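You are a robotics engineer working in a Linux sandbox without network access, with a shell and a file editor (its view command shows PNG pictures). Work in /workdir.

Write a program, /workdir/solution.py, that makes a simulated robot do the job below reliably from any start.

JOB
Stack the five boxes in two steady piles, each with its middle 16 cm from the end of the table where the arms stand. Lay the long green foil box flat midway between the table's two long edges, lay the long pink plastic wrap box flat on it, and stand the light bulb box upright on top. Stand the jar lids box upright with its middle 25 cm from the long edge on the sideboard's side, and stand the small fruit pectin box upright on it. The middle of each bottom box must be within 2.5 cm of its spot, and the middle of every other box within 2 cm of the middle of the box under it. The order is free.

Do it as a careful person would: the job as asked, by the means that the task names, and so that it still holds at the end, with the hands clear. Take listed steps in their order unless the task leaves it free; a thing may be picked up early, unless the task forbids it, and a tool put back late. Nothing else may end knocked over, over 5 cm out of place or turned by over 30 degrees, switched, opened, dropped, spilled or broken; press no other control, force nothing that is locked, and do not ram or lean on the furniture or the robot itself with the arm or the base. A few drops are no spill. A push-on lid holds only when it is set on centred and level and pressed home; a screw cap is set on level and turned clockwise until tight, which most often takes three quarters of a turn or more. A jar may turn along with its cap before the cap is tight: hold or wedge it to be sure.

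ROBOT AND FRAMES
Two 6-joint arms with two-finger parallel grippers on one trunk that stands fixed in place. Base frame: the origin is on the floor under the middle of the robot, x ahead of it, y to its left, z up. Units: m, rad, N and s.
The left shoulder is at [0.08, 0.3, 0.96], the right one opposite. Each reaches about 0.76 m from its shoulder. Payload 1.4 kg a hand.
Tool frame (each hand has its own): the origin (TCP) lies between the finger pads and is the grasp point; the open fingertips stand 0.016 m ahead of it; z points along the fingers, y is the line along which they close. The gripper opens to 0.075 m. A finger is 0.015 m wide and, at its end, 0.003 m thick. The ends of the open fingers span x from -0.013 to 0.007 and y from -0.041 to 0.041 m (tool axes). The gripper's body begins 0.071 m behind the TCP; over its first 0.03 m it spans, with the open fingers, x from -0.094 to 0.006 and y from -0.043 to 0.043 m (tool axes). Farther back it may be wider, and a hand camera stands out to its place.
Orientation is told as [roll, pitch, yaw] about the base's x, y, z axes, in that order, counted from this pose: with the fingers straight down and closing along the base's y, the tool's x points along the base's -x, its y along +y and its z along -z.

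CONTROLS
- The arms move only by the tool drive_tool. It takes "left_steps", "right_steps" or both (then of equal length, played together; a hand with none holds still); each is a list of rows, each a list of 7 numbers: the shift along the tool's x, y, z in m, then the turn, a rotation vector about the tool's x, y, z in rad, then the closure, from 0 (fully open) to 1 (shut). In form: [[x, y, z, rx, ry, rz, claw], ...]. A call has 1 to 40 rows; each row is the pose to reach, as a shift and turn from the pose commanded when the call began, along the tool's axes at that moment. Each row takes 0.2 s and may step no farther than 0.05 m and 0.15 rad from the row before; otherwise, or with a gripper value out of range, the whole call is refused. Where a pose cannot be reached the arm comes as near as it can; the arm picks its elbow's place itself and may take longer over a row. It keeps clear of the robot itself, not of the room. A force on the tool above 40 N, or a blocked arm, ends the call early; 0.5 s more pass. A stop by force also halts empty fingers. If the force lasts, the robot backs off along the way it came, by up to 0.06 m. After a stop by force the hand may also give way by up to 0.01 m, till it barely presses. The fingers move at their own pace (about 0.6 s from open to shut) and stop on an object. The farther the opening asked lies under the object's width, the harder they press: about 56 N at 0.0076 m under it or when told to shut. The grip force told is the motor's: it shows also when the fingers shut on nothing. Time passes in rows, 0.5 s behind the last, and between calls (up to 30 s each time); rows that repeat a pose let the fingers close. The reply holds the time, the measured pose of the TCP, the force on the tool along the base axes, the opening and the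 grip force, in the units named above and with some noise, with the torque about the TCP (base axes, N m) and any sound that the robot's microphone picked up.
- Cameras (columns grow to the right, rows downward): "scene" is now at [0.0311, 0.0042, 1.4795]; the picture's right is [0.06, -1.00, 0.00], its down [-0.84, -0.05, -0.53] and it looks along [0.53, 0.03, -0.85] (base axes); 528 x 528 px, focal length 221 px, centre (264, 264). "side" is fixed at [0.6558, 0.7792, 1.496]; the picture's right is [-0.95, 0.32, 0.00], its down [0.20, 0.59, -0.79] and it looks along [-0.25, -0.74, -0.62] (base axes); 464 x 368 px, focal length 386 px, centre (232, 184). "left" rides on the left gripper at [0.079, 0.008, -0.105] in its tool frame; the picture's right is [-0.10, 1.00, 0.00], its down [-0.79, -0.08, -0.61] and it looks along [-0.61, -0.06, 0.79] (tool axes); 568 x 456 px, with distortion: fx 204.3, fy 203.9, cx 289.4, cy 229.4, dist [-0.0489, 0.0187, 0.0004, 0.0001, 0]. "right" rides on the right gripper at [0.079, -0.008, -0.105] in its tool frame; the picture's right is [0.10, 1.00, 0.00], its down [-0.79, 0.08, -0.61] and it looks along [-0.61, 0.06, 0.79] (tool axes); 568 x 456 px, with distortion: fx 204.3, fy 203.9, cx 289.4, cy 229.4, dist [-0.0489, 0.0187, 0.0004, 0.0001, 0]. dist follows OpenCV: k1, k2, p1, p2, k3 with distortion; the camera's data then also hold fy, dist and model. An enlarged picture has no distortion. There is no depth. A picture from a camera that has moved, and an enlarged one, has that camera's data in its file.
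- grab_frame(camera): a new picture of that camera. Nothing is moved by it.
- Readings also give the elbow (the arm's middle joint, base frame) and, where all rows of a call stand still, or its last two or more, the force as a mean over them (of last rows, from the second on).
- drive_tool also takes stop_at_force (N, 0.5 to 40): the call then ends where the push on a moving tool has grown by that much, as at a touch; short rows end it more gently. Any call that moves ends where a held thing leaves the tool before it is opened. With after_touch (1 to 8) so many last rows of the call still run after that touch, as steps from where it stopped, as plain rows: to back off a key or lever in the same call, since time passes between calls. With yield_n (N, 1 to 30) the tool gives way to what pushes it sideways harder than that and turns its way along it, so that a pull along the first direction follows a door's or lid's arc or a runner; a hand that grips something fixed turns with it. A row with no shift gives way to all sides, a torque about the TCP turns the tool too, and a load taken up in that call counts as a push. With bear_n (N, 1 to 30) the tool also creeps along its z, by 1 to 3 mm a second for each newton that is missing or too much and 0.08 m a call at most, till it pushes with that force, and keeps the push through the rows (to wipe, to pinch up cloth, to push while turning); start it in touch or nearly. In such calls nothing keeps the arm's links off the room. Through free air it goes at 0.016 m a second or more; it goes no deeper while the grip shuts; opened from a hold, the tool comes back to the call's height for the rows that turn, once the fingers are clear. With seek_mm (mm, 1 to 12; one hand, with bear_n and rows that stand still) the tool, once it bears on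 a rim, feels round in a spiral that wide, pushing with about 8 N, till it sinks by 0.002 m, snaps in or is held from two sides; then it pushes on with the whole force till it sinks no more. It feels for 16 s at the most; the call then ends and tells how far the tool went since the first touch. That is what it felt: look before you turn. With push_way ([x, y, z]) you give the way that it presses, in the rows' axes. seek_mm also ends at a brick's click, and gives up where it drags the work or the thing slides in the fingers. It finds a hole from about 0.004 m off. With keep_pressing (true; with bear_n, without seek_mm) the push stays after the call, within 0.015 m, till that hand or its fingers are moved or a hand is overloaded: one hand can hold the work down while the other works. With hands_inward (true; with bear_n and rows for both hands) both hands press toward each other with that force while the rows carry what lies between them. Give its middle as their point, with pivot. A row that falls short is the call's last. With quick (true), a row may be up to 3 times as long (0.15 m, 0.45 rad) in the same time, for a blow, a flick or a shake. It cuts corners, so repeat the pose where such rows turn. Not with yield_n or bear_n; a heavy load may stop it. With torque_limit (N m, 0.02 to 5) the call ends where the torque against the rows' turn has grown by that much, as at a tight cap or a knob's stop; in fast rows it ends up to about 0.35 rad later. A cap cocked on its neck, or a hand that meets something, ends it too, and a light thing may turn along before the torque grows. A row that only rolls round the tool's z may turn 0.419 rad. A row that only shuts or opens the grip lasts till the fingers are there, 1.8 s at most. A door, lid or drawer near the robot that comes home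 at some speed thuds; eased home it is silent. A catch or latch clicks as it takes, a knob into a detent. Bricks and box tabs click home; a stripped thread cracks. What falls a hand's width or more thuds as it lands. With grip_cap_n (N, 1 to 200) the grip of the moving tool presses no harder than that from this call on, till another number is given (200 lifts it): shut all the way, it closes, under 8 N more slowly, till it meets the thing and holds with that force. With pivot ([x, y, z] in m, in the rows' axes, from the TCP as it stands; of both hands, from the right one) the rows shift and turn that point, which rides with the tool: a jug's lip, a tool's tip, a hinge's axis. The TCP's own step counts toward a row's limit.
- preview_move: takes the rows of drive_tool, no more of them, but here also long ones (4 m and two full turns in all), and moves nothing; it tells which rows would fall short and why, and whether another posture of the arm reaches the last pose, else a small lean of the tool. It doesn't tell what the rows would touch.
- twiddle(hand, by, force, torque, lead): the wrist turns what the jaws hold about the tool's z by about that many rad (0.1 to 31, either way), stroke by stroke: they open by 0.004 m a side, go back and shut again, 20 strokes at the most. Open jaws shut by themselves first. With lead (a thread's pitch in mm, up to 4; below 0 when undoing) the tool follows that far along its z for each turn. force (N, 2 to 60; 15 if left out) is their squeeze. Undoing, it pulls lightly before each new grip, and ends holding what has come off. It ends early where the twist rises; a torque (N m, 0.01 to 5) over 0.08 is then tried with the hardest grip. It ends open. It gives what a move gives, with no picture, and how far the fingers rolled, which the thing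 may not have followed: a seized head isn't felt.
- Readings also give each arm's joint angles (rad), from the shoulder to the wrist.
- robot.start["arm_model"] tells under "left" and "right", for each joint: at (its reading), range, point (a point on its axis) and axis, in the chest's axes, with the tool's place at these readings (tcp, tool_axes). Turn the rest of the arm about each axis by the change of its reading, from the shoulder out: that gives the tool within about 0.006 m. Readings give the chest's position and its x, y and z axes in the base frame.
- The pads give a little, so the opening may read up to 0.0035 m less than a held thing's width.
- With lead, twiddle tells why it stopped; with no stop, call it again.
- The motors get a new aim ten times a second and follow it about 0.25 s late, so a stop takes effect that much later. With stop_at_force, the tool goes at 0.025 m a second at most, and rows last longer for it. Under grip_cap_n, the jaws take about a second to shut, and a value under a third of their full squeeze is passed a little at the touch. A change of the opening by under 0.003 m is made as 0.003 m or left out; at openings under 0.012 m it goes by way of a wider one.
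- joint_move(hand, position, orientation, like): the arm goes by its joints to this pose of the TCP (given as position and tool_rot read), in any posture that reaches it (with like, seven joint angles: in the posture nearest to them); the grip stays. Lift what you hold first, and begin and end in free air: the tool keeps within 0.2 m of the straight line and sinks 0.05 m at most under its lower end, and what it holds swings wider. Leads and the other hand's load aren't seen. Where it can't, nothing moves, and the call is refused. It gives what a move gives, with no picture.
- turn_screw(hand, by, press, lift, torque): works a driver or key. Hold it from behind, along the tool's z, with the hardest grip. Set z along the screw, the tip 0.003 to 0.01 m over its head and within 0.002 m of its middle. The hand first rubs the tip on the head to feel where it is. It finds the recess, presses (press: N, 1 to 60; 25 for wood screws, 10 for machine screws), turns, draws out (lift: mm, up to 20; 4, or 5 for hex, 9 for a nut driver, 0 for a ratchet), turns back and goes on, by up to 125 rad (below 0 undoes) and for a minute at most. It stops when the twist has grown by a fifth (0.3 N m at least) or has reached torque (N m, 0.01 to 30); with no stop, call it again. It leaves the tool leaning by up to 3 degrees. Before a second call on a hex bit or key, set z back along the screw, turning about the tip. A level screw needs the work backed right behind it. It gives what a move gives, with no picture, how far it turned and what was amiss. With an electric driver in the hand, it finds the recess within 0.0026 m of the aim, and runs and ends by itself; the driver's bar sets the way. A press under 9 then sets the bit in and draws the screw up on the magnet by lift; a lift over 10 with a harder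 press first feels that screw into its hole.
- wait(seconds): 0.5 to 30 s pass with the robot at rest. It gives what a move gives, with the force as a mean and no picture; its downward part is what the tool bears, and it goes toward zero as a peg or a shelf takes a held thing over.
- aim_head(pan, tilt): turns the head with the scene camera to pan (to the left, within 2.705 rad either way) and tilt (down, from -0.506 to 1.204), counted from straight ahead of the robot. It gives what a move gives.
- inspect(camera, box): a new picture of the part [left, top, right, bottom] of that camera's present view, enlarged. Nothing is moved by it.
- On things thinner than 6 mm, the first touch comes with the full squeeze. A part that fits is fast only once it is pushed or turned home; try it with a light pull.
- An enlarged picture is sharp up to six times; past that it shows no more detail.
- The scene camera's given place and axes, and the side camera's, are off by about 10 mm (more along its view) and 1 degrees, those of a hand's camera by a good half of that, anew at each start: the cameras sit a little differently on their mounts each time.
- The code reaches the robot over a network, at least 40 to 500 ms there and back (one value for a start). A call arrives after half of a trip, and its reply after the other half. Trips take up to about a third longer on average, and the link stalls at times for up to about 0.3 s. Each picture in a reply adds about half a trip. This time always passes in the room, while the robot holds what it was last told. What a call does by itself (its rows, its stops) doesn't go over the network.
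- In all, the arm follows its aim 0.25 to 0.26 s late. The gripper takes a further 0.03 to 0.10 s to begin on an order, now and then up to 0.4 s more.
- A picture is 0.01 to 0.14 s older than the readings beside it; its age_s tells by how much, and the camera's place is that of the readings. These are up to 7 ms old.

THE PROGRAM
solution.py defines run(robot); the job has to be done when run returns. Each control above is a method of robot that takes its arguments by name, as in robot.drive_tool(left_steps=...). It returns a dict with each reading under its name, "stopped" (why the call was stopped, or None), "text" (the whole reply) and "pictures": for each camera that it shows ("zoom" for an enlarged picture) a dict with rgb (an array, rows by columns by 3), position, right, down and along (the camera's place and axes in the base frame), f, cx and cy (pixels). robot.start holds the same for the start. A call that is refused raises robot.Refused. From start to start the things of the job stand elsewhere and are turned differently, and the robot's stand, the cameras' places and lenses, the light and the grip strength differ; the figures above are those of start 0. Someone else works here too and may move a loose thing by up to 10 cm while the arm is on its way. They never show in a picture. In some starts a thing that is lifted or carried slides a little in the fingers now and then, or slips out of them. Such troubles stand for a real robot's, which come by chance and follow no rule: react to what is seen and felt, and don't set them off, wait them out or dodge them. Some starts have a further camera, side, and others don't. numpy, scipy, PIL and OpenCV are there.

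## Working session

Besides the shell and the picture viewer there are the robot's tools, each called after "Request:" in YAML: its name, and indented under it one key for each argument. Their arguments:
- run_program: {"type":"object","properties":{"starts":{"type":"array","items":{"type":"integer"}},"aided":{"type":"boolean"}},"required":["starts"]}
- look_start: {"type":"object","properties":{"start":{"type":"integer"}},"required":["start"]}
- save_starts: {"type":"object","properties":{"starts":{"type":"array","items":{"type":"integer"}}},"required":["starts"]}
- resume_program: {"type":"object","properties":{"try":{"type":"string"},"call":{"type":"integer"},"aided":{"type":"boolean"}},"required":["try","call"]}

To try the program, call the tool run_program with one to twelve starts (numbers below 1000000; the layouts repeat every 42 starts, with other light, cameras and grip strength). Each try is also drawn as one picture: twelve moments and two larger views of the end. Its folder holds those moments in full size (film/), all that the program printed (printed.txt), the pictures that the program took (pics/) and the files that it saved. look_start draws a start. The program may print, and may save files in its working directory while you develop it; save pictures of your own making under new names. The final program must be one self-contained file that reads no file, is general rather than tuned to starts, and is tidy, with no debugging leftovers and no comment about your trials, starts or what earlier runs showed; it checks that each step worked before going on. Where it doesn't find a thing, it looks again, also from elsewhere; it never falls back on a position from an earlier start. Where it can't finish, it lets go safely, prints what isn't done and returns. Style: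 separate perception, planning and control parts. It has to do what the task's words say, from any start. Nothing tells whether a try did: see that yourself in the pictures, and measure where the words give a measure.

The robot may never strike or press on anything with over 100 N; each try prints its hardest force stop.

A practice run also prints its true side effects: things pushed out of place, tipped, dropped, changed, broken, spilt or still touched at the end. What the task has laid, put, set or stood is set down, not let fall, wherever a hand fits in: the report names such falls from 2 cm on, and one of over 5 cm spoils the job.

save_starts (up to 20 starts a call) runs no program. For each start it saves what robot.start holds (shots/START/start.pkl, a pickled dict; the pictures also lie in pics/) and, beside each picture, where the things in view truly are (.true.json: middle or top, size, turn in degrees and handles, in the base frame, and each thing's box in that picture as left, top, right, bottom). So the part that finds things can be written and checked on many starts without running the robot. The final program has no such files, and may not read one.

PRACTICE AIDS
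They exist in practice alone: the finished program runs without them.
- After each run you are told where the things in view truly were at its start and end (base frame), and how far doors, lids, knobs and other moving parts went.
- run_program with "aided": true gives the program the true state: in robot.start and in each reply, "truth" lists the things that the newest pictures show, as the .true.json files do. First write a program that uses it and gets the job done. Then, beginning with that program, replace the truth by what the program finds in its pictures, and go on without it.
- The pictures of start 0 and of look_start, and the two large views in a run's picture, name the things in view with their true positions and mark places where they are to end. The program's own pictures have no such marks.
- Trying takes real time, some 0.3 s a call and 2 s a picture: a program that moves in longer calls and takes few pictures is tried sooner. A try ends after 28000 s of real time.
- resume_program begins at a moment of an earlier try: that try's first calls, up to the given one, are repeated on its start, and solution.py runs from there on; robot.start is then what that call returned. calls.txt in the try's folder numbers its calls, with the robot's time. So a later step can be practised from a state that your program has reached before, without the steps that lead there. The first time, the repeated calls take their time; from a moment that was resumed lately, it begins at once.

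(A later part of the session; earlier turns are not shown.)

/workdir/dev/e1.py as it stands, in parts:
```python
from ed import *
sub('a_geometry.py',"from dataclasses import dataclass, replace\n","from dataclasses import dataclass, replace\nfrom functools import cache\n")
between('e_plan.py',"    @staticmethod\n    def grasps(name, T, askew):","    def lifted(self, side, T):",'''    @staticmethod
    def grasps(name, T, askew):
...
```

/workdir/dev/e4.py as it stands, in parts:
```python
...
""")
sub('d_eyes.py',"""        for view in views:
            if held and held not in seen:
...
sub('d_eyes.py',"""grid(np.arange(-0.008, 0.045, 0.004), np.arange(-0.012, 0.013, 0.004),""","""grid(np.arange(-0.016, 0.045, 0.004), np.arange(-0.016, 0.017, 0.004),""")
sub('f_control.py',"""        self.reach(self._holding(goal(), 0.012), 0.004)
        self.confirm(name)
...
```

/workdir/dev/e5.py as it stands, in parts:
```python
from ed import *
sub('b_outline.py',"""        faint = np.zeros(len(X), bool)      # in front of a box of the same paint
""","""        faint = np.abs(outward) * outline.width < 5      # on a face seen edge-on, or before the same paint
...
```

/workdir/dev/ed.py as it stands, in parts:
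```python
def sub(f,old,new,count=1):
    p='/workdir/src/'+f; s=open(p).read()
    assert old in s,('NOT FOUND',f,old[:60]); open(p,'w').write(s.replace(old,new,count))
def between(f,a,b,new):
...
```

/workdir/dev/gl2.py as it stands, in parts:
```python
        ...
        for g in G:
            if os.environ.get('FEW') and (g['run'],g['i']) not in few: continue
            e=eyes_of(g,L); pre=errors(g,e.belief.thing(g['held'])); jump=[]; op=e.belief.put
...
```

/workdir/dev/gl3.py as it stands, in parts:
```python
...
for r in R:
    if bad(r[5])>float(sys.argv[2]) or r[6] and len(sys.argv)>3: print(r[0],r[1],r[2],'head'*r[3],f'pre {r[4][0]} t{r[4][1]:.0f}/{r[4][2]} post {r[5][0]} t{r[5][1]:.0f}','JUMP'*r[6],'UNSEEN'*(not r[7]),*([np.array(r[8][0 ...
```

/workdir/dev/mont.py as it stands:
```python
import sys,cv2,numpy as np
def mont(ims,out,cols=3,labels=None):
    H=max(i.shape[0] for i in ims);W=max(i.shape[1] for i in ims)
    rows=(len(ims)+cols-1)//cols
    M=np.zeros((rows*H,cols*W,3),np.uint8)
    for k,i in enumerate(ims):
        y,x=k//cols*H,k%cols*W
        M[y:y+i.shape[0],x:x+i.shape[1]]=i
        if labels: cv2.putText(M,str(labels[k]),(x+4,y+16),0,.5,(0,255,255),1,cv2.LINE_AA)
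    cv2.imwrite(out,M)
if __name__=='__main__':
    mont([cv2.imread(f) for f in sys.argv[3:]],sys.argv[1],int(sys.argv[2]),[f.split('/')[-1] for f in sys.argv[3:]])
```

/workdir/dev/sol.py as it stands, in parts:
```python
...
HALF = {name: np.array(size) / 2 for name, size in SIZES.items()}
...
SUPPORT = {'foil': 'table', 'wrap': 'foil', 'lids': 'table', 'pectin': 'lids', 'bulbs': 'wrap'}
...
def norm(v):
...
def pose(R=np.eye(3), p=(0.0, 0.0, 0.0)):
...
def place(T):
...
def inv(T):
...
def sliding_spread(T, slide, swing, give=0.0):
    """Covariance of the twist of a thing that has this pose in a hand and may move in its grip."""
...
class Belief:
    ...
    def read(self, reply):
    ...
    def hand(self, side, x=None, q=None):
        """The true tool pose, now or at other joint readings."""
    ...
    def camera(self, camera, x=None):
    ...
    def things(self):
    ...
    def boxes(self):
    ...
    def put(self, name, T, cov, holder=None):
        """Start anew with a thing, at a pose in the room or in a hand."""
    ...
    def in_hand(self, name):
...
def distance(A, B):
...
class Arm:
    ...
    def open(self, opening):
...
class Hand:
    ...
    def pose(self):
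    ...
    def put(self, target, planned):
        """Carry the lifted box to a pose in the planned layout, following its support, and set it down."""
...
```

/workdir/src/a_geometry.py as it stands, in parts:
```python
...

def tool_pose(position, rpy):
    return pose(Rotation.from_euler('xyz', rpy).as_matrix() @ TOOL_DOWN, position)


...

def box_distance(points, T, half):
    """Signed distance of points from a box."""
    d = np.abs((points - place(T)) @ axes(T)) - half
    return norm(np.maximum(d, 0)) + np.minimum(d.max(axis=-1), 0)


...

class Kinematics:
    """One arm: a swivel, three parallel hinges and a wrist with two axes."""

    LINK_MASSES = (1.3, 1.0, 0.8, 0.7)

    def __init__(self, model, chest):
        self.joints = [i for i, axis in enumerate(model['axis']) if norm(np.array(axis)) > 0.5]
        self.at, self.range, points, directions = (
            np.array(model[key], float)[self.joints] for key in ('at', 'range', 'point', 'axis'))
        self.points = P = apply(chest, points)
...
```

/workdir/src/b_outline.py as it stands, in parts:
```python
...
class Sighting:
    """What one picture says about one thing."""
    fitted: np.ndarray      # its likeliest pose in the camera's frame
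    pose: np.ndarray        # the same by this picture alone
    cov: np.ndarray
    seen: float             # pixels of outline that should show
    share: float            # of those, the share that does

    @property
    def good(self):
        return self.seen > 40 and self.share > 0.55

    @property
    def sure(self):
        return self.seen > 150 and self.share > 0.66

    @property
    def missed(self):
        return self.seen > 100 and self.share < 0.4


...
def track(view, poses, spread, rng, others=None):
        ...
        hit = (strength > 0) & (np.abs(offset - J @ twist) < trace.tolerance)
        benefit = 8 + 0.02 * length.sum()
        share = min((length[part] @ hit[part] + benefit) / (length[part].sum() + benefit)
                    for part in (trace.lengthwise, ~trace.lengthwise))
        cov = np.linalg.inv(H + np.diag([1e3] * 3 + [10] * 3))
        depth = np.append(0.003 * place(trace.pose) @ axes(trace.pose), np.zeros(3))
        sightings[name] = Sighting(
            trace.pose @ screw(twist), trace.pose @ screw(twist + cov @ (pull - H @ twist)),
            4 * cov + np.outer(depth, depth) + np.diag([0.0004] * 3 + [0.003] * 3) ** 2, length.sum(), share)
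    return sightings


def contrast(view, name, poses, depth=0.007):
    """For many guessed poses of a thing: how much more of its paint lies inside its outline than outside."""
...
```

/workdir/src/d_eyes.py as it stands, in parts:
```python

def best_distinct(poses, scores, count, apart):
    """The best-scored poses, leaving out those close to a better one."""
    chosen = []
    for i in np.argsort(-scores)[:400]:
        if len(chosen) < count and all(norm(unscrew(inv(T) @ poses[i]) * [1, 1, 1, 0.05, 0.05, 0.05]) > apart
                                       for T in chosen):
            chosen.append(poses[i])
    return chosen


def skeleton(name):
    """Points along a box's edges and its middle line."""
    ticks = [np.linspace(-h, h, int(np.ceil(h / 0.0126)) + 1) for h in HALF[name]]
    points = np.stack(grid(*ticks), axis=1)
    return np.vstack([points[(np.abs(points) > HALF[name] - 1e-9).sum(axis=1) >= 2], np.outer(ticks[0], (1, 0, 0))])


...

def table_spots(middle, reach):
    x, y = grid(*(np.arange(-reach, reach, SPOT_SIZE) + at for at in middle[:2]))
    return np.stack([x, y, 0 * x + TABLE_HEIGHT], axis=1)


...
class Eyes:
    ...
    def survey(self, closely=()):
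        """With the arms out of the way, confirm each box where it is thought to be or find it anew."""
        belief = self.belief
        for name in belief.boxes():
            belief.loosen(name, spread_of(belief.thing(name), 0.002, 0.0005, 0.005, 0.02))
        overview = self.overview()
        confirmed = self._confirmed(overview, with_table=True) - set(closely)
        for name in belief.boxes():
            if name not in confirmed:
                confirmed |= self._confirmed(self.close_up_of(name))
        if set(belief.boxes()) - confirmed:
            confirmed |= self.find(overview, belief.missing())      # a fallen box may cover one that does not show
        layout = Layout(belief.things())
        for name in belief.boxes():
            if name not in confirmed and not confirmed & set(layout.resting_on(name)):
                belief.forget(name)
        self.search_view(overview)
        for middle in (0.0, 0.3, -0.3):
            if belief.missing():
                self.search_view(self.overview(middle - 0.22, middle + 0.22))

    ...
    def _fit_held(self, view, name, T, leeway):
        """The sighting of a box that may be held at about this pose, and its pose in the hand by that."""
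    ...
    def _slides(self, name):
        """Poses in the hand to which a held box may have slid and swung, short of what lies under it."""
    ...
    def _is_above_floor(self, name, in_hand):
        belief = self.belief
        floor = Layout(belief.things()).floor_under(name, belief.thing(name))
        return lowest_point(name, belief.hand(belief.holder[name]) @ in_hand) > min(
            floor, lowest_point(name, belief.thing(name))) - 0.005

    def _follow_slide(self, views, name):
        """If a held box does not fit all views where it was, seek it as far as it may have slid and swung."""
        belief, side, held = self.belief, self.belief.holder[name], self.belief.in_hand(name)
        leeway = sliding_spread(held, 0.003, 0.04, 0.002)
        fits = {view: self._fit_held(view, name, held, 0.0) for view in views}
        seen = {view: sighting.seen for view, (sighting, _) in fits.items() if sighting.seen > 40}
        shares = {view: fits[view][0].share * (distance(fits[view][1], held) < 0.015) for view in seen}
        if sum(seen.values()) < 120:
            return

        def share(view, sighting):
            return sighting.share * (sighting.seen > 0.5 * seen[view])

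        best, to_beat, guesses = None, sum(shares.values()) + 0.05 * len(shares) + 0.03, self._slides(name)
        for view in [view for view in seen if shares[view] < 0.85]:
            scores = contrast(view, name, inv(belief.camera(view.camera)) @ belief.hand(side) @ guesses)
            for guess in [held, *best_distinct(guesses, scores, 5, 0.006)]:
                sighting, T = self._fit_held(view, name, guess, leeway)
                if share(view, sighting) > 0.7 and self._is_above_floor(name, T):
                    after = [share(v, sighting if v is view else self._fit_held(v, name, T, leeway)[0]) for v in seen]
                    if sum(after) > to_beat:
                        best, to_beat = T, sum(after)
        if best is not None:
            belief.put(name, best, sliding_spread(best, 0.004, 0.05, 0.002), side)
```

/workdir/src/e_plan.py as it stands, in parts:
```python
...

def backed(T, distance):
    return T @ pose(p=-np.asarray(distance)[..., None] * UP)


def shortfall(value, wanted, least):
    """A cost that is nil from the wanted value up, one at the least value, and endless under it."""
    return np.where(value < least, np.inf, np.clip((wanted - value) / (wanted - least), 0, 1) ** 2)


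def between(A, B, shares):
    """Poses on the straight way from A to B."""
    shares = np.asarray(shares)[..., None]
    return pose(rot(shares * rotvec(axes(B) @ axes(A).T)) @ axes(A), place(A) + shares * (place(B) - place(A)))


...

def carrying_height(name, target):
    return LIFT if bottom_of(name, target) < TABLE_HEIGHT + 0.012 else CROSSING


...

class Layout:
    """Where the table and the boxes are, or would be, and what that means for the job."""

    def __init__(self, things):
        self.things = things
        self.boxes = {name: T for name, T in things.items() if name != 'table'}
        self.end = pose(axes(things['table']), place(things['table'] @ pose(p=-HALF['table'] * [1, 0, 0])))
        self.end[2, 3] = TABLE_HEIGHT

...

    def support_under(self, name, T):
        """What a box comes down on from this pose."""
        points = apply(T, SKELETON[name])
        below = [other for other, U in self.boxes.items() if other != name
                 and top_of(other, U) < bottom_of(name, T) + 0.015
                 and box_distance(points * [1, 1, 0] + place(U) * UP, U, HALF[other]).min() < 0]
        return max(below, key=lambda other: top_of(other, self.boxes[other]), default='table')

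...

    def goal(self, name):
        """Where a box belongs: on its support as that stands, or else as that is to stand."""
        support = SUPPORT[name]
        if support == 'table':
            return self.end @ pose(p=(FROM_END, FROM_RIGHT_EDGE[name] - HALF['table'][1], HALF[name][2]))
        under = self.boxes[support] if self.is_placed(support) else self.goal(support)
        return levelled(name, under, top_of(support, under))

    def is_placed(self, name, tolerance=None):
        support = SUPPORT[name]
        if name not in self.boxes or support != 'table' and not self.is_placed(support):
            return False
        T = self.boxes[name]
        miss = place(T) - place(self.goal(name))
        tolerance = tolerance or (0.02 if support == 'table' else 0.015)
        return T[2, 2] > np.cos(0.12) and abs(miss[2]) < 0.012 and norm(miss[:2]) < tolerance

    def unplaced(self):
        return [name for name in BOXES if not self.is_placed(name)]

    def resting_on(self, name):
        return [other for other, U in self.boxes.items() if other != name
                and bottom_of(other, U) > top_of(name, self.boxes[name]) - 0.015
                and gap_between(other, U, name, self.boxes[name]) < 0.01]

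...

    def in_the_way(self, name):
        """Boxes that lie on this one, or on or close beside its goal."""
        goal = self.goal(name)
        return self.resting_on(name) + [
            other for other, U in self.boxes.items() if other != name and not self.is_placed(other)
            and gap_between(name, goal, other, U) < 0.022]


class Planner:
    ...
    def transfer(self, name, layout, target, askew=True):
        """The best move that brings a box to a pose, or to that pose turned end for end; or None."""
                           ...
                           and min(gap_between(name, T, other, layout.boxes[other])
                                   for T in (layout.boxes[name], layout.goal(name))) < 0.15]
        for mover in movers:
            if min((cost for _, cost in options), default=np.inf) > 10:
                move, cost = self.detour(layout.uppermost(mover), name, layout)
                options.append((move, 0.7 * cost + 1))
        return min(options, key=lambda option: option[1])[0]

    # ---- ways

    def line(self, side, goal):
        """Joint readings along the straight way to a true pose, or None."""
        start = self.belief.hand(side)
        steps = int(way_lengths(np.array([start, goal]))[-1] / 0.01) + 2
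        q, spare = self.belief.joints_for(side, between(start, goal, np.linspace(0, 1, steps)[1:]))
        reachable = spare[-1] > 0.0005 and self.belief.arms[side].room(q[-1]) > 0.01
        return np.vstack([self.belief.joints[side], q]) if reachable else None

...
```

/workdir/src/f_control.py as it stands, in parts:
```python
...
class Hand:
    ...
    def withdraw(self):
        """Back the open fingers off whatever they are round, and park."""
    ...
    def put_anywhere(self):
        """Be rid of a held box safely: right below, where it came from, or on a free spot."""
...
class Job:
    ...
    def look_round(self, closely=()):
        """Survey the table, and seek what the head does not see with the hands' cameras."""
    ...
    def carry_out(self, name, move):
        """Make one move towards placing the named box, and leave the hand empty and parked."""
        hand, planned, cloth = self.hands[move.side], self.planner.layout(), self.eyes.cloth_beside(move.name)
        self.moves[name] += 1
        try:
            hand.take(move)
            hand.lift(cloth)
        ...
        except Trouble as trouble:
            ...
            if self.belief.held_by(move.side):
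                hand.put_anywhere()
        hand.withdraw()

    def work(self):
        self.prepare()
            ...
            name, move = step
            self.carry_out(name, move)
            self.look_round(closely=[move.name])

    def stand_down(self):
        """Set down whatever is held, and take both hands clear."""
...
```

```bash
cd /workdir/dev; export OMP_NUM_THREADS=1 OPENBLAS_NUM_THREADS=1; cat > /tmp/e.py <<'E'
from ed import *
sub('b_outline.py',"""    share: float            # of those, the share that does
""","""    matched: float          # and those that do
    share: float            # their share among the lengthwise edges or among the others, whichever is less
""")
sub('b_outline.py',"""np.diag([0.0004] * 3 + [0.003] * 3) ** 2, length.sum(), share)""","""np.diag([0.0004] * 3 + [0.003] * 3) ** 2,
            length.sum(), length @ hit, share)""")
between('d_eyes.py',"    def _follow_slide(",None,'''    def _sighting_at(self, view, name, T):
        """The sighting of a box held at this very pose."""
        sighting, fitted = self._fit_held(view, name, T, 0.0)
        return sighting if distance(fitted, T) < 0.015 else replace(sighting, matched=0.0, share=0.0)

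    def _slid_poses(self, view, others, name):
        """Poses in the hand that fit a view, each also as the other views would have it."""
        belief, held, guesses = self.belief, self.belief.in_hand(name), self._slides(name)
        leeway, poses = sliding_spread(held, 0.003, 0.04, 0.002), []
        scores = contrast(view, name, inv(belief.camera(view.camera)) @ belief.hand(belief.holder[name]) @ guesses)
        for guess in [held, *best_distinct(guesses, scores, 5, 0.006)]:
            sighting, T = self._fit_held(view, name, guess, leeway)
            if sighting.share > 0.7 and all(distance(T, U) > 0.004 for U in poses):
                poses += [T] + [self._fit_held(other, name, T, leeway)[1] for other in others]
        return [T for T in poses if self._is_above_floor(name, T)]

    def _follow_slide(self, views, name):
        """If a held box does not fit all views where it was, seek it as far as it may have slid and swung."""
        before = {view: self._sighting_at(view, name, self.belief.in_hand(name)) for view in views}
        views = [view for view in views if before[view].seen > 40]
        if sum(before[view].seen for view in views) < 120:
            return

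        def gain(T):
            after = {view: self._sighting_at(view, name, T) for view in views}
            return sum((after[view].matched - before[view].matched) / max(after[view].seen, before[view].seen, 100)
                       for view in views)

        gains = [(gain(T), T) for view in views if before[view].share < 0.85
                 for T in self._slid_poses(view, [other for other in views if other is not view], name)]
        most, T = max(gains, key=lambda option: option[0], default=(0.0, None))
        self.note = ([s.share for s in before.values()], [most], [s.seen for s in before.values()], distance(T, self.belief.in_hand(name))) if gains else None
        if most > 0.12:
            self.belief.put(name, T, sliding_spread(T, 0.004, 0.05, 0.002), self.belief.holder[name])
''')
E
PYTHONPATH=. python3 /tmp/e.py; ./build.sh
sed -i "s/if os.environ.get('FEW') and (g\['run'\],g\['i'\]) not in few: continue/if os.environ.get('FEW') and (g['run'],g['i']) not in few and not (g['run'][:3]=='024' and g['held'] in ('foil','wrap')): continue/" gl2.py
sed -i "s/if bad(r\[5\])>float(sys.argv\[2\]) or r\[6\] and len(sys.argv)>3:/if bad(r[5])>float(sys.argv[2]) or len(sys.argv)>3 and r[8] and r[8][3]>.006 and r[8][1][0]>.05:/" gl3.py
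time (FEW=1 python3 gl2.py 0 2 b & FEW=1 python3 gl2.py 1 2 b & wait); python3 gl3.py b 8 j
```

```text
s_a116f97d
299 looks; jumps 55 unseen 8 post>7 41 pre>7 81
014_start27 99 foil head pre [-2.  1. -2.] t0/0 post [-8.  1. -1.] t0 JUMP  [92. 63.] [26.] [276.  91.] 7
014_start27 156 lids head pre [-0.  1. 20.] t2/2 post [ 1. -0. -1.] t2 JUMP  [  0. 100.] [97.] [360. 361.] 21
014_start27 188 lids head pre [-1.  3. 10.] t0/5 post [-2. -1. -1.] t5 JUMP  [64.  0.] [148.] [288. 206.] 22
014_start27 219 pectin head pre [-3.  0. 21.] t0/2 post [-1. -0.  1.] t2 JUMP  [0. 0.] [199.] [283. 353.] 16
014_start27 222 pectin head pre [-1.  4. 25.] t1/1 post [-0.  2. -0.] t2 JUMP  [69. 42.] [82.] [245. 181.] 25
014_start27 261 pectin head pre [-1.  2. -0.] t1/0 post [-1.  1.  0.] t0   [100.  71.] [6.] [137.  48.] 10
014_start28 55 foil head pre [-12.  -0.  -2.] t0/1 post [-12.  -1.  -1.] t0  
014_start28 59 foil  pre [-15.  -2.  -3.] t0/1 post [-15.  -1.  -2.] t1  
014_start28 63 foil head pre [-15.  -0.  -3.] t0/0 post [ 0.  0. -2.] t0 JUMP  [100.  15.] [46.] [281. 156.] 14
014_start28 125 lids head pre [21.  8. 15.] t0/4 post [17.  3. 11.] t1   [100.  56.] [-5.] [308. 156.] 3
014_start31 100 foil head pre [-1. -1. -1.] t0/0 post [-2. -0. -0.] t0 JUMP  [100.  68.] [15.] [286. 225.] 7
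014_start31 207 pectin head pre [  1.  -1. -11.] t2/9 post [ 1.  0. -8.] t1  
014_start36 65 foil head pre [-2.  0. -2.] t0/0 post [-2.  1. -2.] t0 JUMP  [100.  49.] [18.] [269. 237.] 9
014_start36 249 pectin  pre [2. 1. 0.] t0/1 post [-3.  0. -5.] t8 JUMP  [0.] [80.] [270.] 24
014_start36 285 bulbs head pre [ 6.  0. 13.] t1/3 post [ 6. -0. -1.] t3 JUMP  [ 0. 80.] [118.] [617. 228.] 21
014_start37 169 pectin head pre [ 0. -2. -1.] t1/0 post [2. 1. 2.] t4 JUMP  [99. 64.] [34.] [106.  53.] 14
014_start59 118 foil head pre [-3.  4.  7.] t1/4 post [-1.  1.  0.] t3   [100.  77.] [5.] [259.  95.] 7
014_start61 201 pectin head pre [-1. -2.  1.] t1/2 post [-8. -3.  2.] t4 JUMP  [76. 74.] [17.] [173.  53.] 20
021_start42 164 pectin head pre [-3. -1. 17.] t1/0 post [-0. -0.  0.] t0 JUMP  [ 65. 100.] [44.] [329. 243.] 17
021_start42 206 pectin head pre [ 2. -2.  7.] t2/0 post [2. 1. 1.] t2 JUMP  [94. 79.] [14.] [231.  46.] 10
021_start43 220 bulbs head pre [ 3. -1. 21.] t0/0 post [ 5.  1. -1.] t0 JUMP  [59. 87.] [53.] [555. 203.] 21
021_start44 259 bulbs head pre [  8.   2. -12.] t0/4 post [  8.   2. -12.] t0   [71. 79.] [3.] [563. 125.] 1
021_start44 264 bulbs  pre [ 1.  2. -2.] t1/26 post [ 1.  1. -0.] t26 JUMP  [37.] [72.] [405.] 87
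021_start47 201 pectin head pre [-1.  3.  2.] t1/2 post [-3.  1.  1.] t1   [99. 63.] [11.] [198.  56.] 16
021_start49 92 foil head pre [1. 0. 6.] t0/5 post [-0. -0.  0.] t5 JUMP  [ 0. 49.] [91.] [418. 126.] 17
021_start49 244 bulbs head pre [ 0. -0. -1.] t1/0 post [ 0.  0. -0.] t1   [ 76. 100.] [7.] [445. 205.] 7
021_start50 241 bulbs head pre [  4.  -0. -10.] t0/4 post [-2. -2. -1.] t4 JUMP  [74. 96.] [32.] [563.  75.] 18
021_start50 249 bulbs head pre [  6.   0. -12.] t2/1 post [-3. -2. -0.] t1 JUMP  [  0. 100.] [94.] [478. 114.] 16
021_start52 239 bulbs head pre [ 12.   2. -19.] t7/0 post [ 1.  0. -2.] t0 JUMP  [74.  0.] [113.] [594. 263.] 25
021_start53 187 pectin  pre [ 1. -0. -0.] t0/1 post [-6. -2. -1.] t5 JUMP  [79.] [12.] [216.] 17
022_start19 151 wrap head pre [ 1. -2. -0.] t1/1 post [ 1. -2.  0.] t2 JUMP  [100.  73.] [43.] [282. 156.] 6
022_start19 186 lids head pre [ 1.  0. -6.] t1/2 post [ 1. -1. -5.] t1   [ 52. 100.] [6.] [319. 201.] 11
022_start54 69 foil head pre [ 1.  3. -2.] t0/0 post [ 1.  3. -1.] t0 JUMP  [100.  45.] [29.] [318. 132.] 8
022_start54 71 foil head pre [ -2.   5. -26.] t11/0 post [ 1.  3. -1.] t0 JUMP  [29. 94.] [62.] [312. 139.] 49
022_start54 224 bulbs head pre [-0. -2. 21.] t0/0 post [ 0. -0. -0.] t1 JUMP  [0. 0.] [196.] [599. 483.] 25
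022_start62 94 foil head pre [ 1.  2. 31.] t2/0 post [ 1.  1. -1.] t0 JUMP  [ 8. 30.] [158.] [209.  46.] 29
022_start62 98 foil  pre [14. -3. -1.] t0/1 post [14. -1. -1.] t1  
022_start62 105 foil head pre [16.  2. -1.] t2/0 post [13.  1. -2.] t1  
022_start62 107 foil head pre [-10.   2. -27.] t19/0 post [ 2.  1. -2.] t0 JUMP  [17. 93.] [92.] [300.  76.] 73
022_start62 211 pectin head pre [-0. -1. 19.] t1/0 post [ 1. -1. -0.] t0 JUMP  [  0. 100.] [99.] [255. 344.] 20
022_start63 106 foil head pre [  3.  -2. -16.] t1/7 post [ 8.  0. -5.] t6 JUMP  [100.   0.] [88.] [  0. 140.] 27
022_start63 113 foil head pre [  2.   1. -16.] t1/7 post [  1.   1. -17.] t1  UNSEEN
022_start63 115 foil head pre [ 19.   1. -18.] t7/7 post [ 19.   1. -18.] t7   [12. 87.] [6.] [178. 139.] 14
023_start19 276 bulbs head pre [ 9.  2. -2.] t1/0 post [ 8.  1. -2.] t1  
023_start55 104 foil head pre [ 2.  1. -2.] t0/0 post [-10.   1.  -2.] t1 JUMP  [100.  58.] [20.] [271. 107.] 11
023_start55 200 pectin head pre [-2. -0. 23.] t0/4 post [ 0. -0.  1.] t4 JUMP  [0. 0.] [195.] [285. 250.] 24
023_start55 240 pectin head pre [ 1.  3. -1.] t0/0 post [ 1.  1. -1.] t0   [99. 66.] [8.] [125.  78.] 16
023_start55 266 bulbs head pre [-7. -3. 26.] t1/2 post [ 1. -0. -1.] t2 JUMP  [38. 83.] [56.] [574. 193.] 29
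023_start63 244 bulbs head pre [ 5. -1.  9.] t4/1 post [ 1.  1. -1.] t0 JUMP  [0. 0.] [187.] [564. 400.] 21
023_start67 59 foil head pre [ 1.  6. 32.] t2/4 post [ 1.  2. -1.] t2 JUMP  [ 7. 31.] [155.] [200.  60.] 36
023_start67 62 foil  pre [ 7.  5. 15.] t9/7 post [ 3.  3. -3.] t5 JUMP  [0.] [100.] [380.] 50
023_start67 63 foil head pre [ 6.  5. 13.] t9/7 post [ 2.  1. -2.] t6 JUMP  [ 0. 77.] [164.] [389.  84.] 57
023_start67 188 pectin head pre [ 1. -0. -1.] t1/0 post [ 0.  0. -1.] t1 JUMP  [100.  38.] [21.] [189.  49.] 12
023_start68 223 pectin head pre [ 2.  0. -1.] t1/0 post [-0.  1. -0.] t0   [100.  82.] [6.] [199.  54.] 15
023_start68 226 pectin head pre [  7.   1. -18.] t1/9 post [ 4. -2. -9.] t4 JUMP  [71. 70.] [38.] [277. 201.] 8
023_start68 288 pectin head pre [-1.  2. 23.] t1/1 post [-1.  1.  1.] t2 JUMP  [42.  0.] [128.] [280. 340.] 16
023_start69 215 pectin head pre [-4.  3.  8.] t0/2 post [-3.  4.  0.] t2 JUMP  [ 83. 100.] [22.] [191. 111.] 10
023_start69 265 bulbs head pre [10.  2. -4.] t0/0 post [ 9.  2. -2.] t0  
023_start69 269 bulbs  pre [ 9.  3. -4.] t0/1 post [ 8.  3. -2.] t1  
023_start69 274 bulbs head pre [10.  3. -4.] t1/0 post [ 8.  2. -2.] t0  
023_start70 176 pectin head pre [-1.  2. -0.] t1/0 post [-4. -1. -1.] t4 JUMP  [78. 80.] [15.] [155.  26.] 14
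023_start72 113 foil head pre [ 0.  0. -3.] t0/0 post [-0.  0. -3.] t0 JUMP  [100.  69.] [13.] [273. 224.] 9
024_start75 95 foil head pre [17.  1. -0.] t1/1 post [20. -0. -1.] t1  
024_start75 98 foil  pre [19.  1. -1.] t0/0 post [19.  1. -1.] t0  
024_start75 103 foil head pre [19. -1. -1.] t1/1 post [20. -0. -1.] t1  
024_start79 62 foil head pre [ 3.  2. 25.] t1/0 post [-1.  1. -1.] t1 JUMP  [ 8. 36.] [159.] [187.  91.] 27
024_start80 97 wrap head pre [-1.  1.  0.] t0/0 post [-1. -1.  1.] t2 JUMP  [100.  70.] [52.] [245.  93.] 6
024_start80 100 wrap  pre [-4.  0. -9.] t0/7 post [-1. -0.  0.] t7 JUMP  [43.] [45.] [239.] 27
024_start80 103 wrap head pre [ 7.  3. -1.] t0/2 post [ 0.  2. -1.] t1   [100.  80.] [11.] [245.  92.] 14
024_start81 90 foil head pre [ 3.  1. 16.] t4/5 post [ 3. -0.  0.] t5 JUMP  [  0. 100.] [63.] [364. 134.] 15
024_start81 123 foil head pre [ 1. -2. -0.] t1/3 post [ 0. -1. -0.] t1   [ 84. 100.] [10.] [261. 115.] 7
024_start82 68 foil head pre [ 1.  1. -1.] t1/0 post [-0.  1. -1.] t0 JUMP  [100.  53.] [28.] [260.  93.] 12
024_start82 95 wrap head pre [-3. -1. 27.] t0/1 post [0. 0. 0.] t1 JUMP  [ 8. 95.] [100.] [219. 220.] 23
real	4m33.117s
user	8m9.320s
sys	0m3.763s
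```

```bash
cd /workdir/dev; export OMP_NUM_THREADS=1 OPENBLAS_NUM_THREADS=1; cat > /tmp/e.py <<'E'
from ed import *
sub('d_eyes.py',"""        self.note = ([s.share for s in before.values()], [most], [s.seen for s in before.values()], distance(T, self.belief.in_hand(name))) if gains else None
        if most > 0.12:
""","""        if most > 0.3:
""")
between('e_plan.py',"    def is_placed(","    def unplaced(",'''    def is_placed(self, name, leniency=1.0):
        support = SUPPORT[name]
        if name not in self.boxes or support != 'table' and not self.is_placed(support):
            return False
        T = self.boxes[name]
        miss = place(inv(self.goal(name)) @ T)
        allowed = (0.02, 0.02) if support == 'table' else (0.015, 0.6 * HALF[support][1])
        return T[2, 2] > np.cos(0.12) and abs(miss[2]) < 0.012 and norm(miss[:2] / allowed) < leniency

''')
sub('e_plan.py',"""    # ---- ways
""","""    def correction(self, name):
        \"\"\"A move that sets right a box that has come down only just within bounds, or None.\"\"\"
        layout = self.layout()
        if layout.is_placed(name) and not layout.is_placed(name, leniency=0.7) and not layout.resting_on(name):
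            return self.transfer(name, layout, layout.goal(name), askew=False)
        return None

    # ---- ways
""")
sub('f_control.py',"""                hand.put_anywhere()
        hand.withdraw()
""","""                hand.put_anywhere()
        hand.withdraw()
        self.look_round(closely=[move.name])
""")
sub('f_control.py',"""            self.carry_out(name, move)
            self.look_round(closely=[move.name])
""","""            self.carry_out(name, move)
            if correction := self.planner.correction(name):
                self.carry_out(name, correction)
""")
E
PYTHONPATH=. python3 /tmp/e.py; ./build.sh;  python3 replay.py 024_start82 130 200 2>&1 | cut -c1-200 | grep -v "^\[dev" | head -70
```

```text
s_3d993da8
Planning anew: the wrap box has slid too far in the fingers.
130 l l291/100 w*317/100[11. -2. -0.]t0/0
131 feel miss [1. 0. 4.] 0.3deg F [ 2. -1.  3.] gap 0.1
135 l l258/100 w*319/100[11. -1. -1.]t0/0
135 s l162/100 f106/44[12. -1. -1.]t0/0 w*152/99[13. -1. -0.]t0/0
138 l l258/100 w403/100
143 s t882/79 p224/100 l211/88 b307/89 f44/77 w167/100
144 s f447/91 w846/92
== 144 lids right tilt 30 off 12 open 65 cost 2.7 from [ 590. -200.  804.] to [ 521. -132.  805.]
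149 r p99/92 l365/93 f92/71 w101/100
154 r l442/75 f102/66 w120/72
154 s p549/93 l661/100
Planning anew: the right hand has no way to where it should go.
158 s t885/81 p224/100 l210/88 b307/89 f44/77 w172/100
159 s f447/89 w846/92
160 s p524/100 l850/100
== 160 lids right tilt 20 off 0 open 65 cost 1.3 from [ 590. -199.  804.] to [ 521. -131.  805.]
165 r p341/44[10. -1.  0.]t0/0 l345/86 f69/79 w163/99
169 r p193/25[10. -1.  0.]t0/0 l399/90 f66/83 w82/100
169 s p609/100 l569/100
172 feel miss [1. 0. 4.] 0.5deg F [-2. -0.  1.]
173 r l370/93
174 feel miss [-2. -0. -4.] 0.4deg F [ 8.  0. -0.]
175 r l307/84
180 r l*291/69[11. -1. -3.]t2/2
180 s p457/97 l*213/96[11. -2. -1.]t2/2
186 r p98/100 f203/99 w317/100 l*291/100[12. -2. -0.]t0/0
186 s p295/100 f90/62 w202/90 l*65/100[12. -2. -0.]t1/0
188 r p83/100 f184/96 w294/100 l*291/100[12. -1. -1.]t0/0
189 feel miss [-0.  1.  4.] 0.1deg F [-2. -1.  4.] gap 0.3
193 r p54/76 f187/95 w279/100 l*291/100[12. -2. -2.]t0/0
193 s p213/100 f120/62 w228/90 l*65/100[12. -2. -2.]t0/0
196 r p54/76 f181/98 w283/98 l316/88
```

```bash
cd /workdir/dev; export OMP_NUM_THREADS=1 OPENBLAS_NUM_THREADS=1; python3 replay.py 024_start68 215 300 2>&1 | cut -c1-200 | grep -v "^\[dev" | head -70; python3 show.py 024_start68 228 248 bulbs | cut -c1-160
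```

```text
218 s t879/77 b295/95 w148/100 l173/96 p174/97
219 s f107/100 w499/100
220 s l662/98 p657/98
== 220 bulbs left tilt 41 off 25 open 75 cost 10.5 from [594. 371. 816.] to [494. 308. 818.]
224 l b593/83
228 l b746/84
228 s b468/94
230 feel miss [-1. -1.  0.] 0.3deg F [-7.  0.  1.]
231 l b541/84
236 l b*597/83[-15.  -1.  -2.]t12/12
236 s b*466/75[-15.  -0.  -2.]t12/12
242 l f244/100 w365/62 b*596/91[-14.  -1.  -2.]t6/5
242 s b*504/100[-15.  -1.  -2.]t6/5
246 l f242/100 w349/65 b*588/91[-15.  -1.  -2.]t0/1
247 feel miss [2. 0. 6.] 0.4deg F [-2.  0.  4.] gap 1.5
251 l f230/100 w355/79 b*593/92[-14.   1.  -2.]t0/1
251 s b*501/99[-14.  -0.  -2.]t0/1
254 l f232/100 w357/85 b587/94
258 s t879/77 w148/100 l173/96 p174/95 b304/100
259 s f112/96 w499/100 b88/100
260 s b1164/100
== 260 bulbs left tilt 40 off 0 open 75 cost 2.4 from [497. 305. 816.] to [549.  50. 916.]
264 l f261/100 w451/84 l92/100 p66/90 b498/100
267 l f246/100 w408/90 b609/96
267 s b541/100
269 feel miss [ 0. -1.  0.] 0.2deg F [-4.  1.  1.]
270 l f198/100 w199/91 b562/100
275 l f211/100 w281/100 b*569/100[-14.  -1.  -3.]t0/0
275 s b*321/100[-14.  -1.  -3.]t1/0
278 l f138/100 w354/100 b*569/100[-13.  -2.  -2.]t0/0
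278 s f73/74 w337/100 l89/100 b*150/66[-13.  -1.  -2.]t0/0
281 l l328/82 p257/96 b*627/89[-12.  -2.  -2.]t3/3
281 s f62/55[-13.  -2.  -1.]t1/0 w129/100 l331/98 p332/97
283 l l369/94 p177/94 b*627/89[-12.  -0.  -2.]t0/0
285 feel miss [1. 0. 4.] 0.3deg F [ 7. -4.  3.] gap 0.1
289 l l353/100 p139/92 b*625/99[-12.  -1.  -1.]t0/0
289 s f82/100 w149/100 l377/98 p94/97 b*54/82[-12.  -1.  -1.]t0/0
292 l l344/100 p136/92 b613/100
297 s t876/78 w67/100 l173/96 p173/93 b217/100
298 s f108/100 w222/100 b804/100
Both piles stand.
228 inspe t0.0  T[609. 371. 817.] tilt0
229 drive t414.3 l rows4 p[601. 359. 912.] w74.8 g0.0 F[-5.  0. -0.] 
230 drive t418.1 l rows13 p[609. 392. 868.] w74.8 g0.1 F[-7.  0.  1.] {'stop_at_force': 18}
231 grab_ t0.0  T[609. 371. 817.] tilt0
232 drive t420.9 l rows3 p[609. 392. 868.] w64.8 g6.4 F[-5. -0.  1.] {'grip_cap_n': 7}
233 drive t422.3 l rows3 p[609. 392. 868.] w64.4 g8.9 F[-7.  0.  0.] {'grip_cap_n': 12}
234 drive t425.0 l rows9 p[594. 390. 889.] w61.6 g8.7 F[-8.  1. -3.] 
235 grab_ t0.0  T[599. 379. 833.] tilt12
236 inspe t0.0  T[600. 379. 833.] tilt12
237 inspe t0.0  T[600. 379. 833.] tilt12
238 drive t431.9 l rows5 p[586. 401. 888.] w61.6 g8.3 F[ 6. -1. -1.] 
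239 inspe t0.0  T[592. 387. 832.] tilt12
240 drive t438.2 l rows24 p[533. 307. 891.] w61.0 g9.0 F[ 4. -0. -1.] 
241 grab_ t0.0  T[513. 309. 837.] tilt5
242 inspe t0.0  T[513. 309. 837.] tilt5
243 drive t444.6 l rows7 p[534. 306. 884.] w61.0 g9.6 F[-5.  0. -1.] 
244 drive t446.1 l rows4 p[534. 307. 884.] w61.0 g9.0 F[-3. -1. -2.] 
245 drive t447.5 l rows3 p[534. 306. 882.] w61.0 g9.1 F[-5. -0. -1.] 
246 grab_ t0.0  T[509. 307. 830.] tilt1
247 drive t450.4 l rows6 p[535. 307. 869.] w61.0 g9.0 F[-2.  0.  4.] {'stop_at_force': 18}
248 drive t451.5 l rows2 p[535. 307. 869.] w61.2 g9.7 F[ 1. -0.  5.] 
```

```bash
cd /workdir/dev; awk 'length>119 {print FILENAME":"FNR": "length}' ../src/*.py; cat > unused.py <<'E'
import ast,collections,re
src=open('sol.py').read(); t=ast.parse(src)
defs=collections.Counter(); 
for n in ast.walk(t):
    if isinstance(n,(ast.FunctionDef,ast.ClassDef)): defs[n.name]+=1
for n in t.body:
    if isinstance(n,ast.Assign):
        for x in n.targets:
            for y in ast.walk(x):
                if isinstance(y,ast.Name): defs[y.id]+=1
    if isinstance(n,(ast.Import,ast.ImportFrom)):
        for a in n.names: defs[a.asname or a.name]+=1
for d,c in defs.items():
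    k=len(re.findall(r'\b'+d+r'\b',src))
    if k<=c and not d.startswith('__'): print('unused',d)
for f in ast.walk(t):
    if isinstance(f,ast.FunctionDef):
        st={n.id for n in ast.walk(f) if isinstance(n,ast.Name) and isinstance(n.ctx,ast.Store)}|{a.arg for a in f.args.args}
        ld={n.id for n in ast.walk(f) if isinstance(n,ast.Name) and isinstance(n.ctx,ast.Load)}
        for v in st-ld-{'_','self','cls'}: print('unused local',f.name,v)
        sh=[v for v in st if v in defs and v in {n.name for n in t.body if isinstance(n,(ast.FunctionDef,ast.ClassDef))}]
        if sh: print('shadows',f.name,sh)
attrs=collections.Counter(n.attr for n in ast.walk(t) if isinstance(n,ast.Attribute) and isinstance(n.ctx,ast.Load))
for a in {n.attr for n in ast.walk(t) if isinstance(n,ast.Attribute) and isinstance(n.ctx,ast.Store)}:
    if not attrs[a]: print('unused attr',a)
E
python3 unused.py
```

```text
../src/d_eyes.py:237: 120
../src/e_plan.py:100: 129
../src/e_plan.py:251: 121
../src/e_plan.py:275: 121
../src/e_plan.py:359: 124
../src/e_plan.py:380: 121
unused run
shadows backed ['distance']
shadows of_fingers ['corners']
shadows way_back ['distance']
shadows _joint_way ['corners']
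```

```bash
cd /workdir/dev; export OMP_NUM_THREADS=1 OPENBLAS_NUM_THREADS=1; cp -r ../src /tmp/src_before_tidy; cat mock.py | cut -c1-210 | head -90; cat > /tmp/e.py <<'E'
from ed import *
import re
def cut(f,a,b):
    p='/workdir/src/'+f; s=open(p).read(); i=s.index(a); j=s.index(b,i); open(p,'w').write(s[:i]+s[j:]); return s[i:j]
backed=cut('e_plan.py','def backed(','def shortfall(').replace('def backed(T, distance):','def backed(T, way):\n    """Tool poses drawn back along the fingers."""').replace('np.asarray(distance)','np.asarray(way)')
ways=cut('e_plan.py','def between(','def carrying_height(')
sub('a_geometry.py','def tool_pose(',ways+'def tool_pose(')
sub('a_geometry.py','def box_distance(',backed+'def box_distance(')
sk=cut('d_eyes.py','def skeleton(','def table_spots(')
bd=cut('d_eyes.py','def best_distinct(','def table_spots(')
sub('a_geometry.py','def tool_pose(',bd+'def tool_pose(')
m1=cut('e_plan.py','    def support_under(','    def goal(')
m2=cut('e_plan.py','    def resting_on(','    def in_the_way(')
sub('a_geometry.py','class Kinematics:',sk+'''class Scene:
    """Poses of the table and of boxes, and which rests on which."""

    def __init__(self, things):
        self.things = things
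        self.boxes = {name: T for name, T in things.items() if name != 'table'}

'''+m1+m2+'\nclass Kinematics:')
between('e_plan.py','class Layout:','        self.end = pose(','''class Layout(Scene):
    """Where the table and the boxes are, or would be, and what that means for the job."""

    def __init__(self, things):
        super().__init__(things)
''')
sub('d_eyes.py',"layout = Layout(belief.things())","scene = Scene(belief.things())")
sub('d_eyes.py',"set(layout.resting_on(name))","set(scene.resting_on(name))")
sub('d_eyes.py',"Layout(belief.things()).floor_under","Scene(belief.things()).floor_under")
E
PYTHONPATH=. python3 /tmp/e.py; ./build.sh; python3 mock.py 3 7 26 2>&1 | tail
```

```text
"""kinematic mock: perfect perception, friction, no contact. checks control logic, routes and clearances"""
import sys,time,pickle
import numpy as np, sol, data
from sol import *
np.set_printoptions(precision=3,suppress=True,linewidth=200)
def truepose(n,t): return pose(turn(2,np.radians(t['yaw']+(90 if n in('foil','wrap') else 0))),t['centre'])
def table_of(s):
    t=pickle.load(open('../v/tabs.pkl','rb'))[s%42]
    return np.round(t/.05)*.05
import os; CLING=bool(os.environ.get('CLING'))
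class Robot:
    class Refused(Exception): pass
    def __init__(s,k):
        s.start=data.start(k); s.b=Belief(s.start); s.q=dict(s.b.joints); s.cmd={h:s.b.arms[h].forward(s.q[h]) for h in SIDES}; s.w={h:.075 for h in SIDES}
        t=table_of(k); s.things={'table':pose(p=(t[0]+.85,t[1],.7475))}
        for n,t in data.truth(k).items():
            if n!='table': s.things[n]=levelled(n,truepose(n,t),.76)
        s.held={}; s.t=0; s.calls=0; s.worst={}; s.phase=''; s.P=Planner(s.b); s.maxh={}
    def reply(s):
        r={'stopped':None}
        for h in SIDES:
            T=s.b.arms[h].forward(s.q[h]); r[h+'_position']=place(T); r[h+'_tool_rot']=tool_rpy(T); r[h+'_gripper_width']=s.w[h]
        return r
    def step(s,h,T):
        a=s.b.arms[h]; q,spare=a.inverse(T)
        if spare<0 or a.room(q)<0: s.worst['UNREACH']=min(spare,a.room(q))
        if h in s.held: q=q+Arm.GIVE*(a.torques(q,MASS[s.held[h][0]],place(s.held[h][1]))-a.torques(q))
        s.q[h]=np.clip(s.q[h],q-Arm.FRICTION,q+Arm.FRICTION); U=a.forward(s.q[h])
        if h in s.held:
            n,G=s.held[h]; d=Layout(s.things).floor_under(n,s.things[n])-lowest_point(n,U@G)
            if 0<d<.03: U=shifted(U,d*UP); s.q[h]=a.inverse(U)[0]
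        balls=np.vstack(gripper_parts(s.w[h])); name=None
        if h in s.held:
            name,G=s.held[h]; s.things[name]=U@G
            s.maxh[name]=max(s.maxh.get(name,0),bottom_of(name,s.things[name])-.76)
            for o,V in s.things.items():
                if o not in(name,'table'):
                    g=gap_between(name,s.things[name],o,V)
                    if SUPPORT[name]!=o and SUPPORT[o]!=name and g<.008: s.worst[name+'-'+o]=min(s.worst.get(name+'-'+o,1),g)
        for o,V in s.things.items():
            if o!=name:
                g=clearance(U,balls,[(V,HALF[o])])
                if g<.002: s.worst[h+'-'+o]=min(s.worst.get(h+'-'+o,1),g)
    def drive_tool(s,left_steps=None,right_steps=None,**kw):
        h='left' if left_steps else 'right'; rows=np.array(left_steps or right_steps); s.calls+=1
        d=np.diff(np.vstack([np.zeros(7),rows]),axis=0)
        if len(rows)>40 or norm(d[:,:3]).max()>.05 or norm(d[:,3:6]).max()>.15: raise s.Refused(f'{len(rows)} {norm(d[:,:3]).max()} {norm(d[:,3:6]).max()}')
        C=s.cmd[h]; w=.075*(1-rows[0,6]); U=s.b.arms[h].forward(s.q[h])
        if w<.001 and h not in s.held:
            for n in BOXES:
                if box_distance(place(U),s.things[n],HALF[n])<0.003:
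                    s.b.joints[h]=s.q[h]; s.b.put(n,s.things[n],np.zeros((6,6))); s.held[h]=(n,inv(U)@s.things[n]); s.b.forget(n); s.w[h]=2*resting_frame(n,s.things[n])[1][1]-.002
            if h not in s.held: s.w[h]=0
        elif w>.001:
            if h in s.held:
                n=s.held.pop(h)[0]; s.things[n]=levelled(n,s.things[n],Layout(s.things).floor_under(n,s.things[n]))
            s.w[h]=w
        for r in rows:
            s.cmd[h]=C@pose(rot(r[3:6]),r[:3]); s.step(h,s.cmd[h]); s.t+=.2
        s.t+=.7; return s.reply()
    def wait(s,seconds): s.t+=seconds; return s.reply()
    def joint_move(s,hand,position,orientation):
        s.cmd[hand]=tool_pose(position,orientation); s.step(hand,s.cmd[hand]); s.t+=1; return s.reply()
class Fake(Eyes):
    def __init__(s,robot,belief): s.robot,s.belief=robot,belief
    def sync(s):
        for n,T in s.robot.things.items():
            h=s.belief.holder.get(n); s.belief.put(n,inv(s.belief.hand(h))@T if h else T,np.zeros((6,6)),h)
    def locate_table(s): s.sync(); return True
    def survey(s,closely=()): s.sync()
    def glance(s,side,around=()): s.sync(); return set(BOXES),set()
    def calibrate_mount(s,side):
        b=s.belief; st=s.robot.start; b.mount[side]=inv(tool_pose(st[side+'_position'],st[side+'_tool_rot']))@camera_pose(st['pictures'][side]); return True
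    def snapshot(s,c): return None
    def cloth_beside(s,n): return place(s.belief.thing(n))+[.15,-.04,-.025] if n in('foil','wrap') else None
    def watch_cloth(s,p):
        s.k=getattr(s,'k',0)+1; return lambda:s.k%2==1 and CLING
    def observe(s,v,**k): return {n:Sighting(0,0,0,500,1) for n in BOXES}
sol.Eyes=Fake
if __name__=='__main__':
    for k in map(int,sys.argv[1:]):
        r=Robot(k); t0=time.time(); moves=[]
        co=Job.carry_out
        def carry(self,n,m,co=co): moves.append(m.name[0]+m.side[0].upper()+f"{m.cost:.0f}"); return co(self,n,m)
        Job.carry_out=carry; print(k,end=' '); run(r); Job.carry_out=co
        print('   ',' '.join(moves),f'sim {r.t:.0f}s calls {r.calls} cpu {time.time()-t0:.0f}s',{a:round(float(b)*1000,1) for a,b in r.worst.items()},'h',[int(r.maxh.get(n,0)*1000) for n in BOXES],flush=True)
s_e49eb653
    ~~~~~~~~~~~~^^
  File "/workdir/dev/sol.py", line 2073, in prepare
    hand.calibrate()
    ~~~~~~~~~~~~~~^^
  File "/workdir/dev/sol.py", line 1883, in calibrate
    sightings = self.eyes.observe(self.look_from_above(earlier), tries=3 if fitted < 2 else 1)
  File "/workdir/dev/mock.py", line 78, in observe
    def observe(s,v,**k): return {n:Sighting(0,0,0,500,1) for n in BOXES}
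                                    ~~~~~~~~^^^^^^^^^^^^^
TypeError: Sighting.__init__() missing 1 required positional argument: 'share'
```

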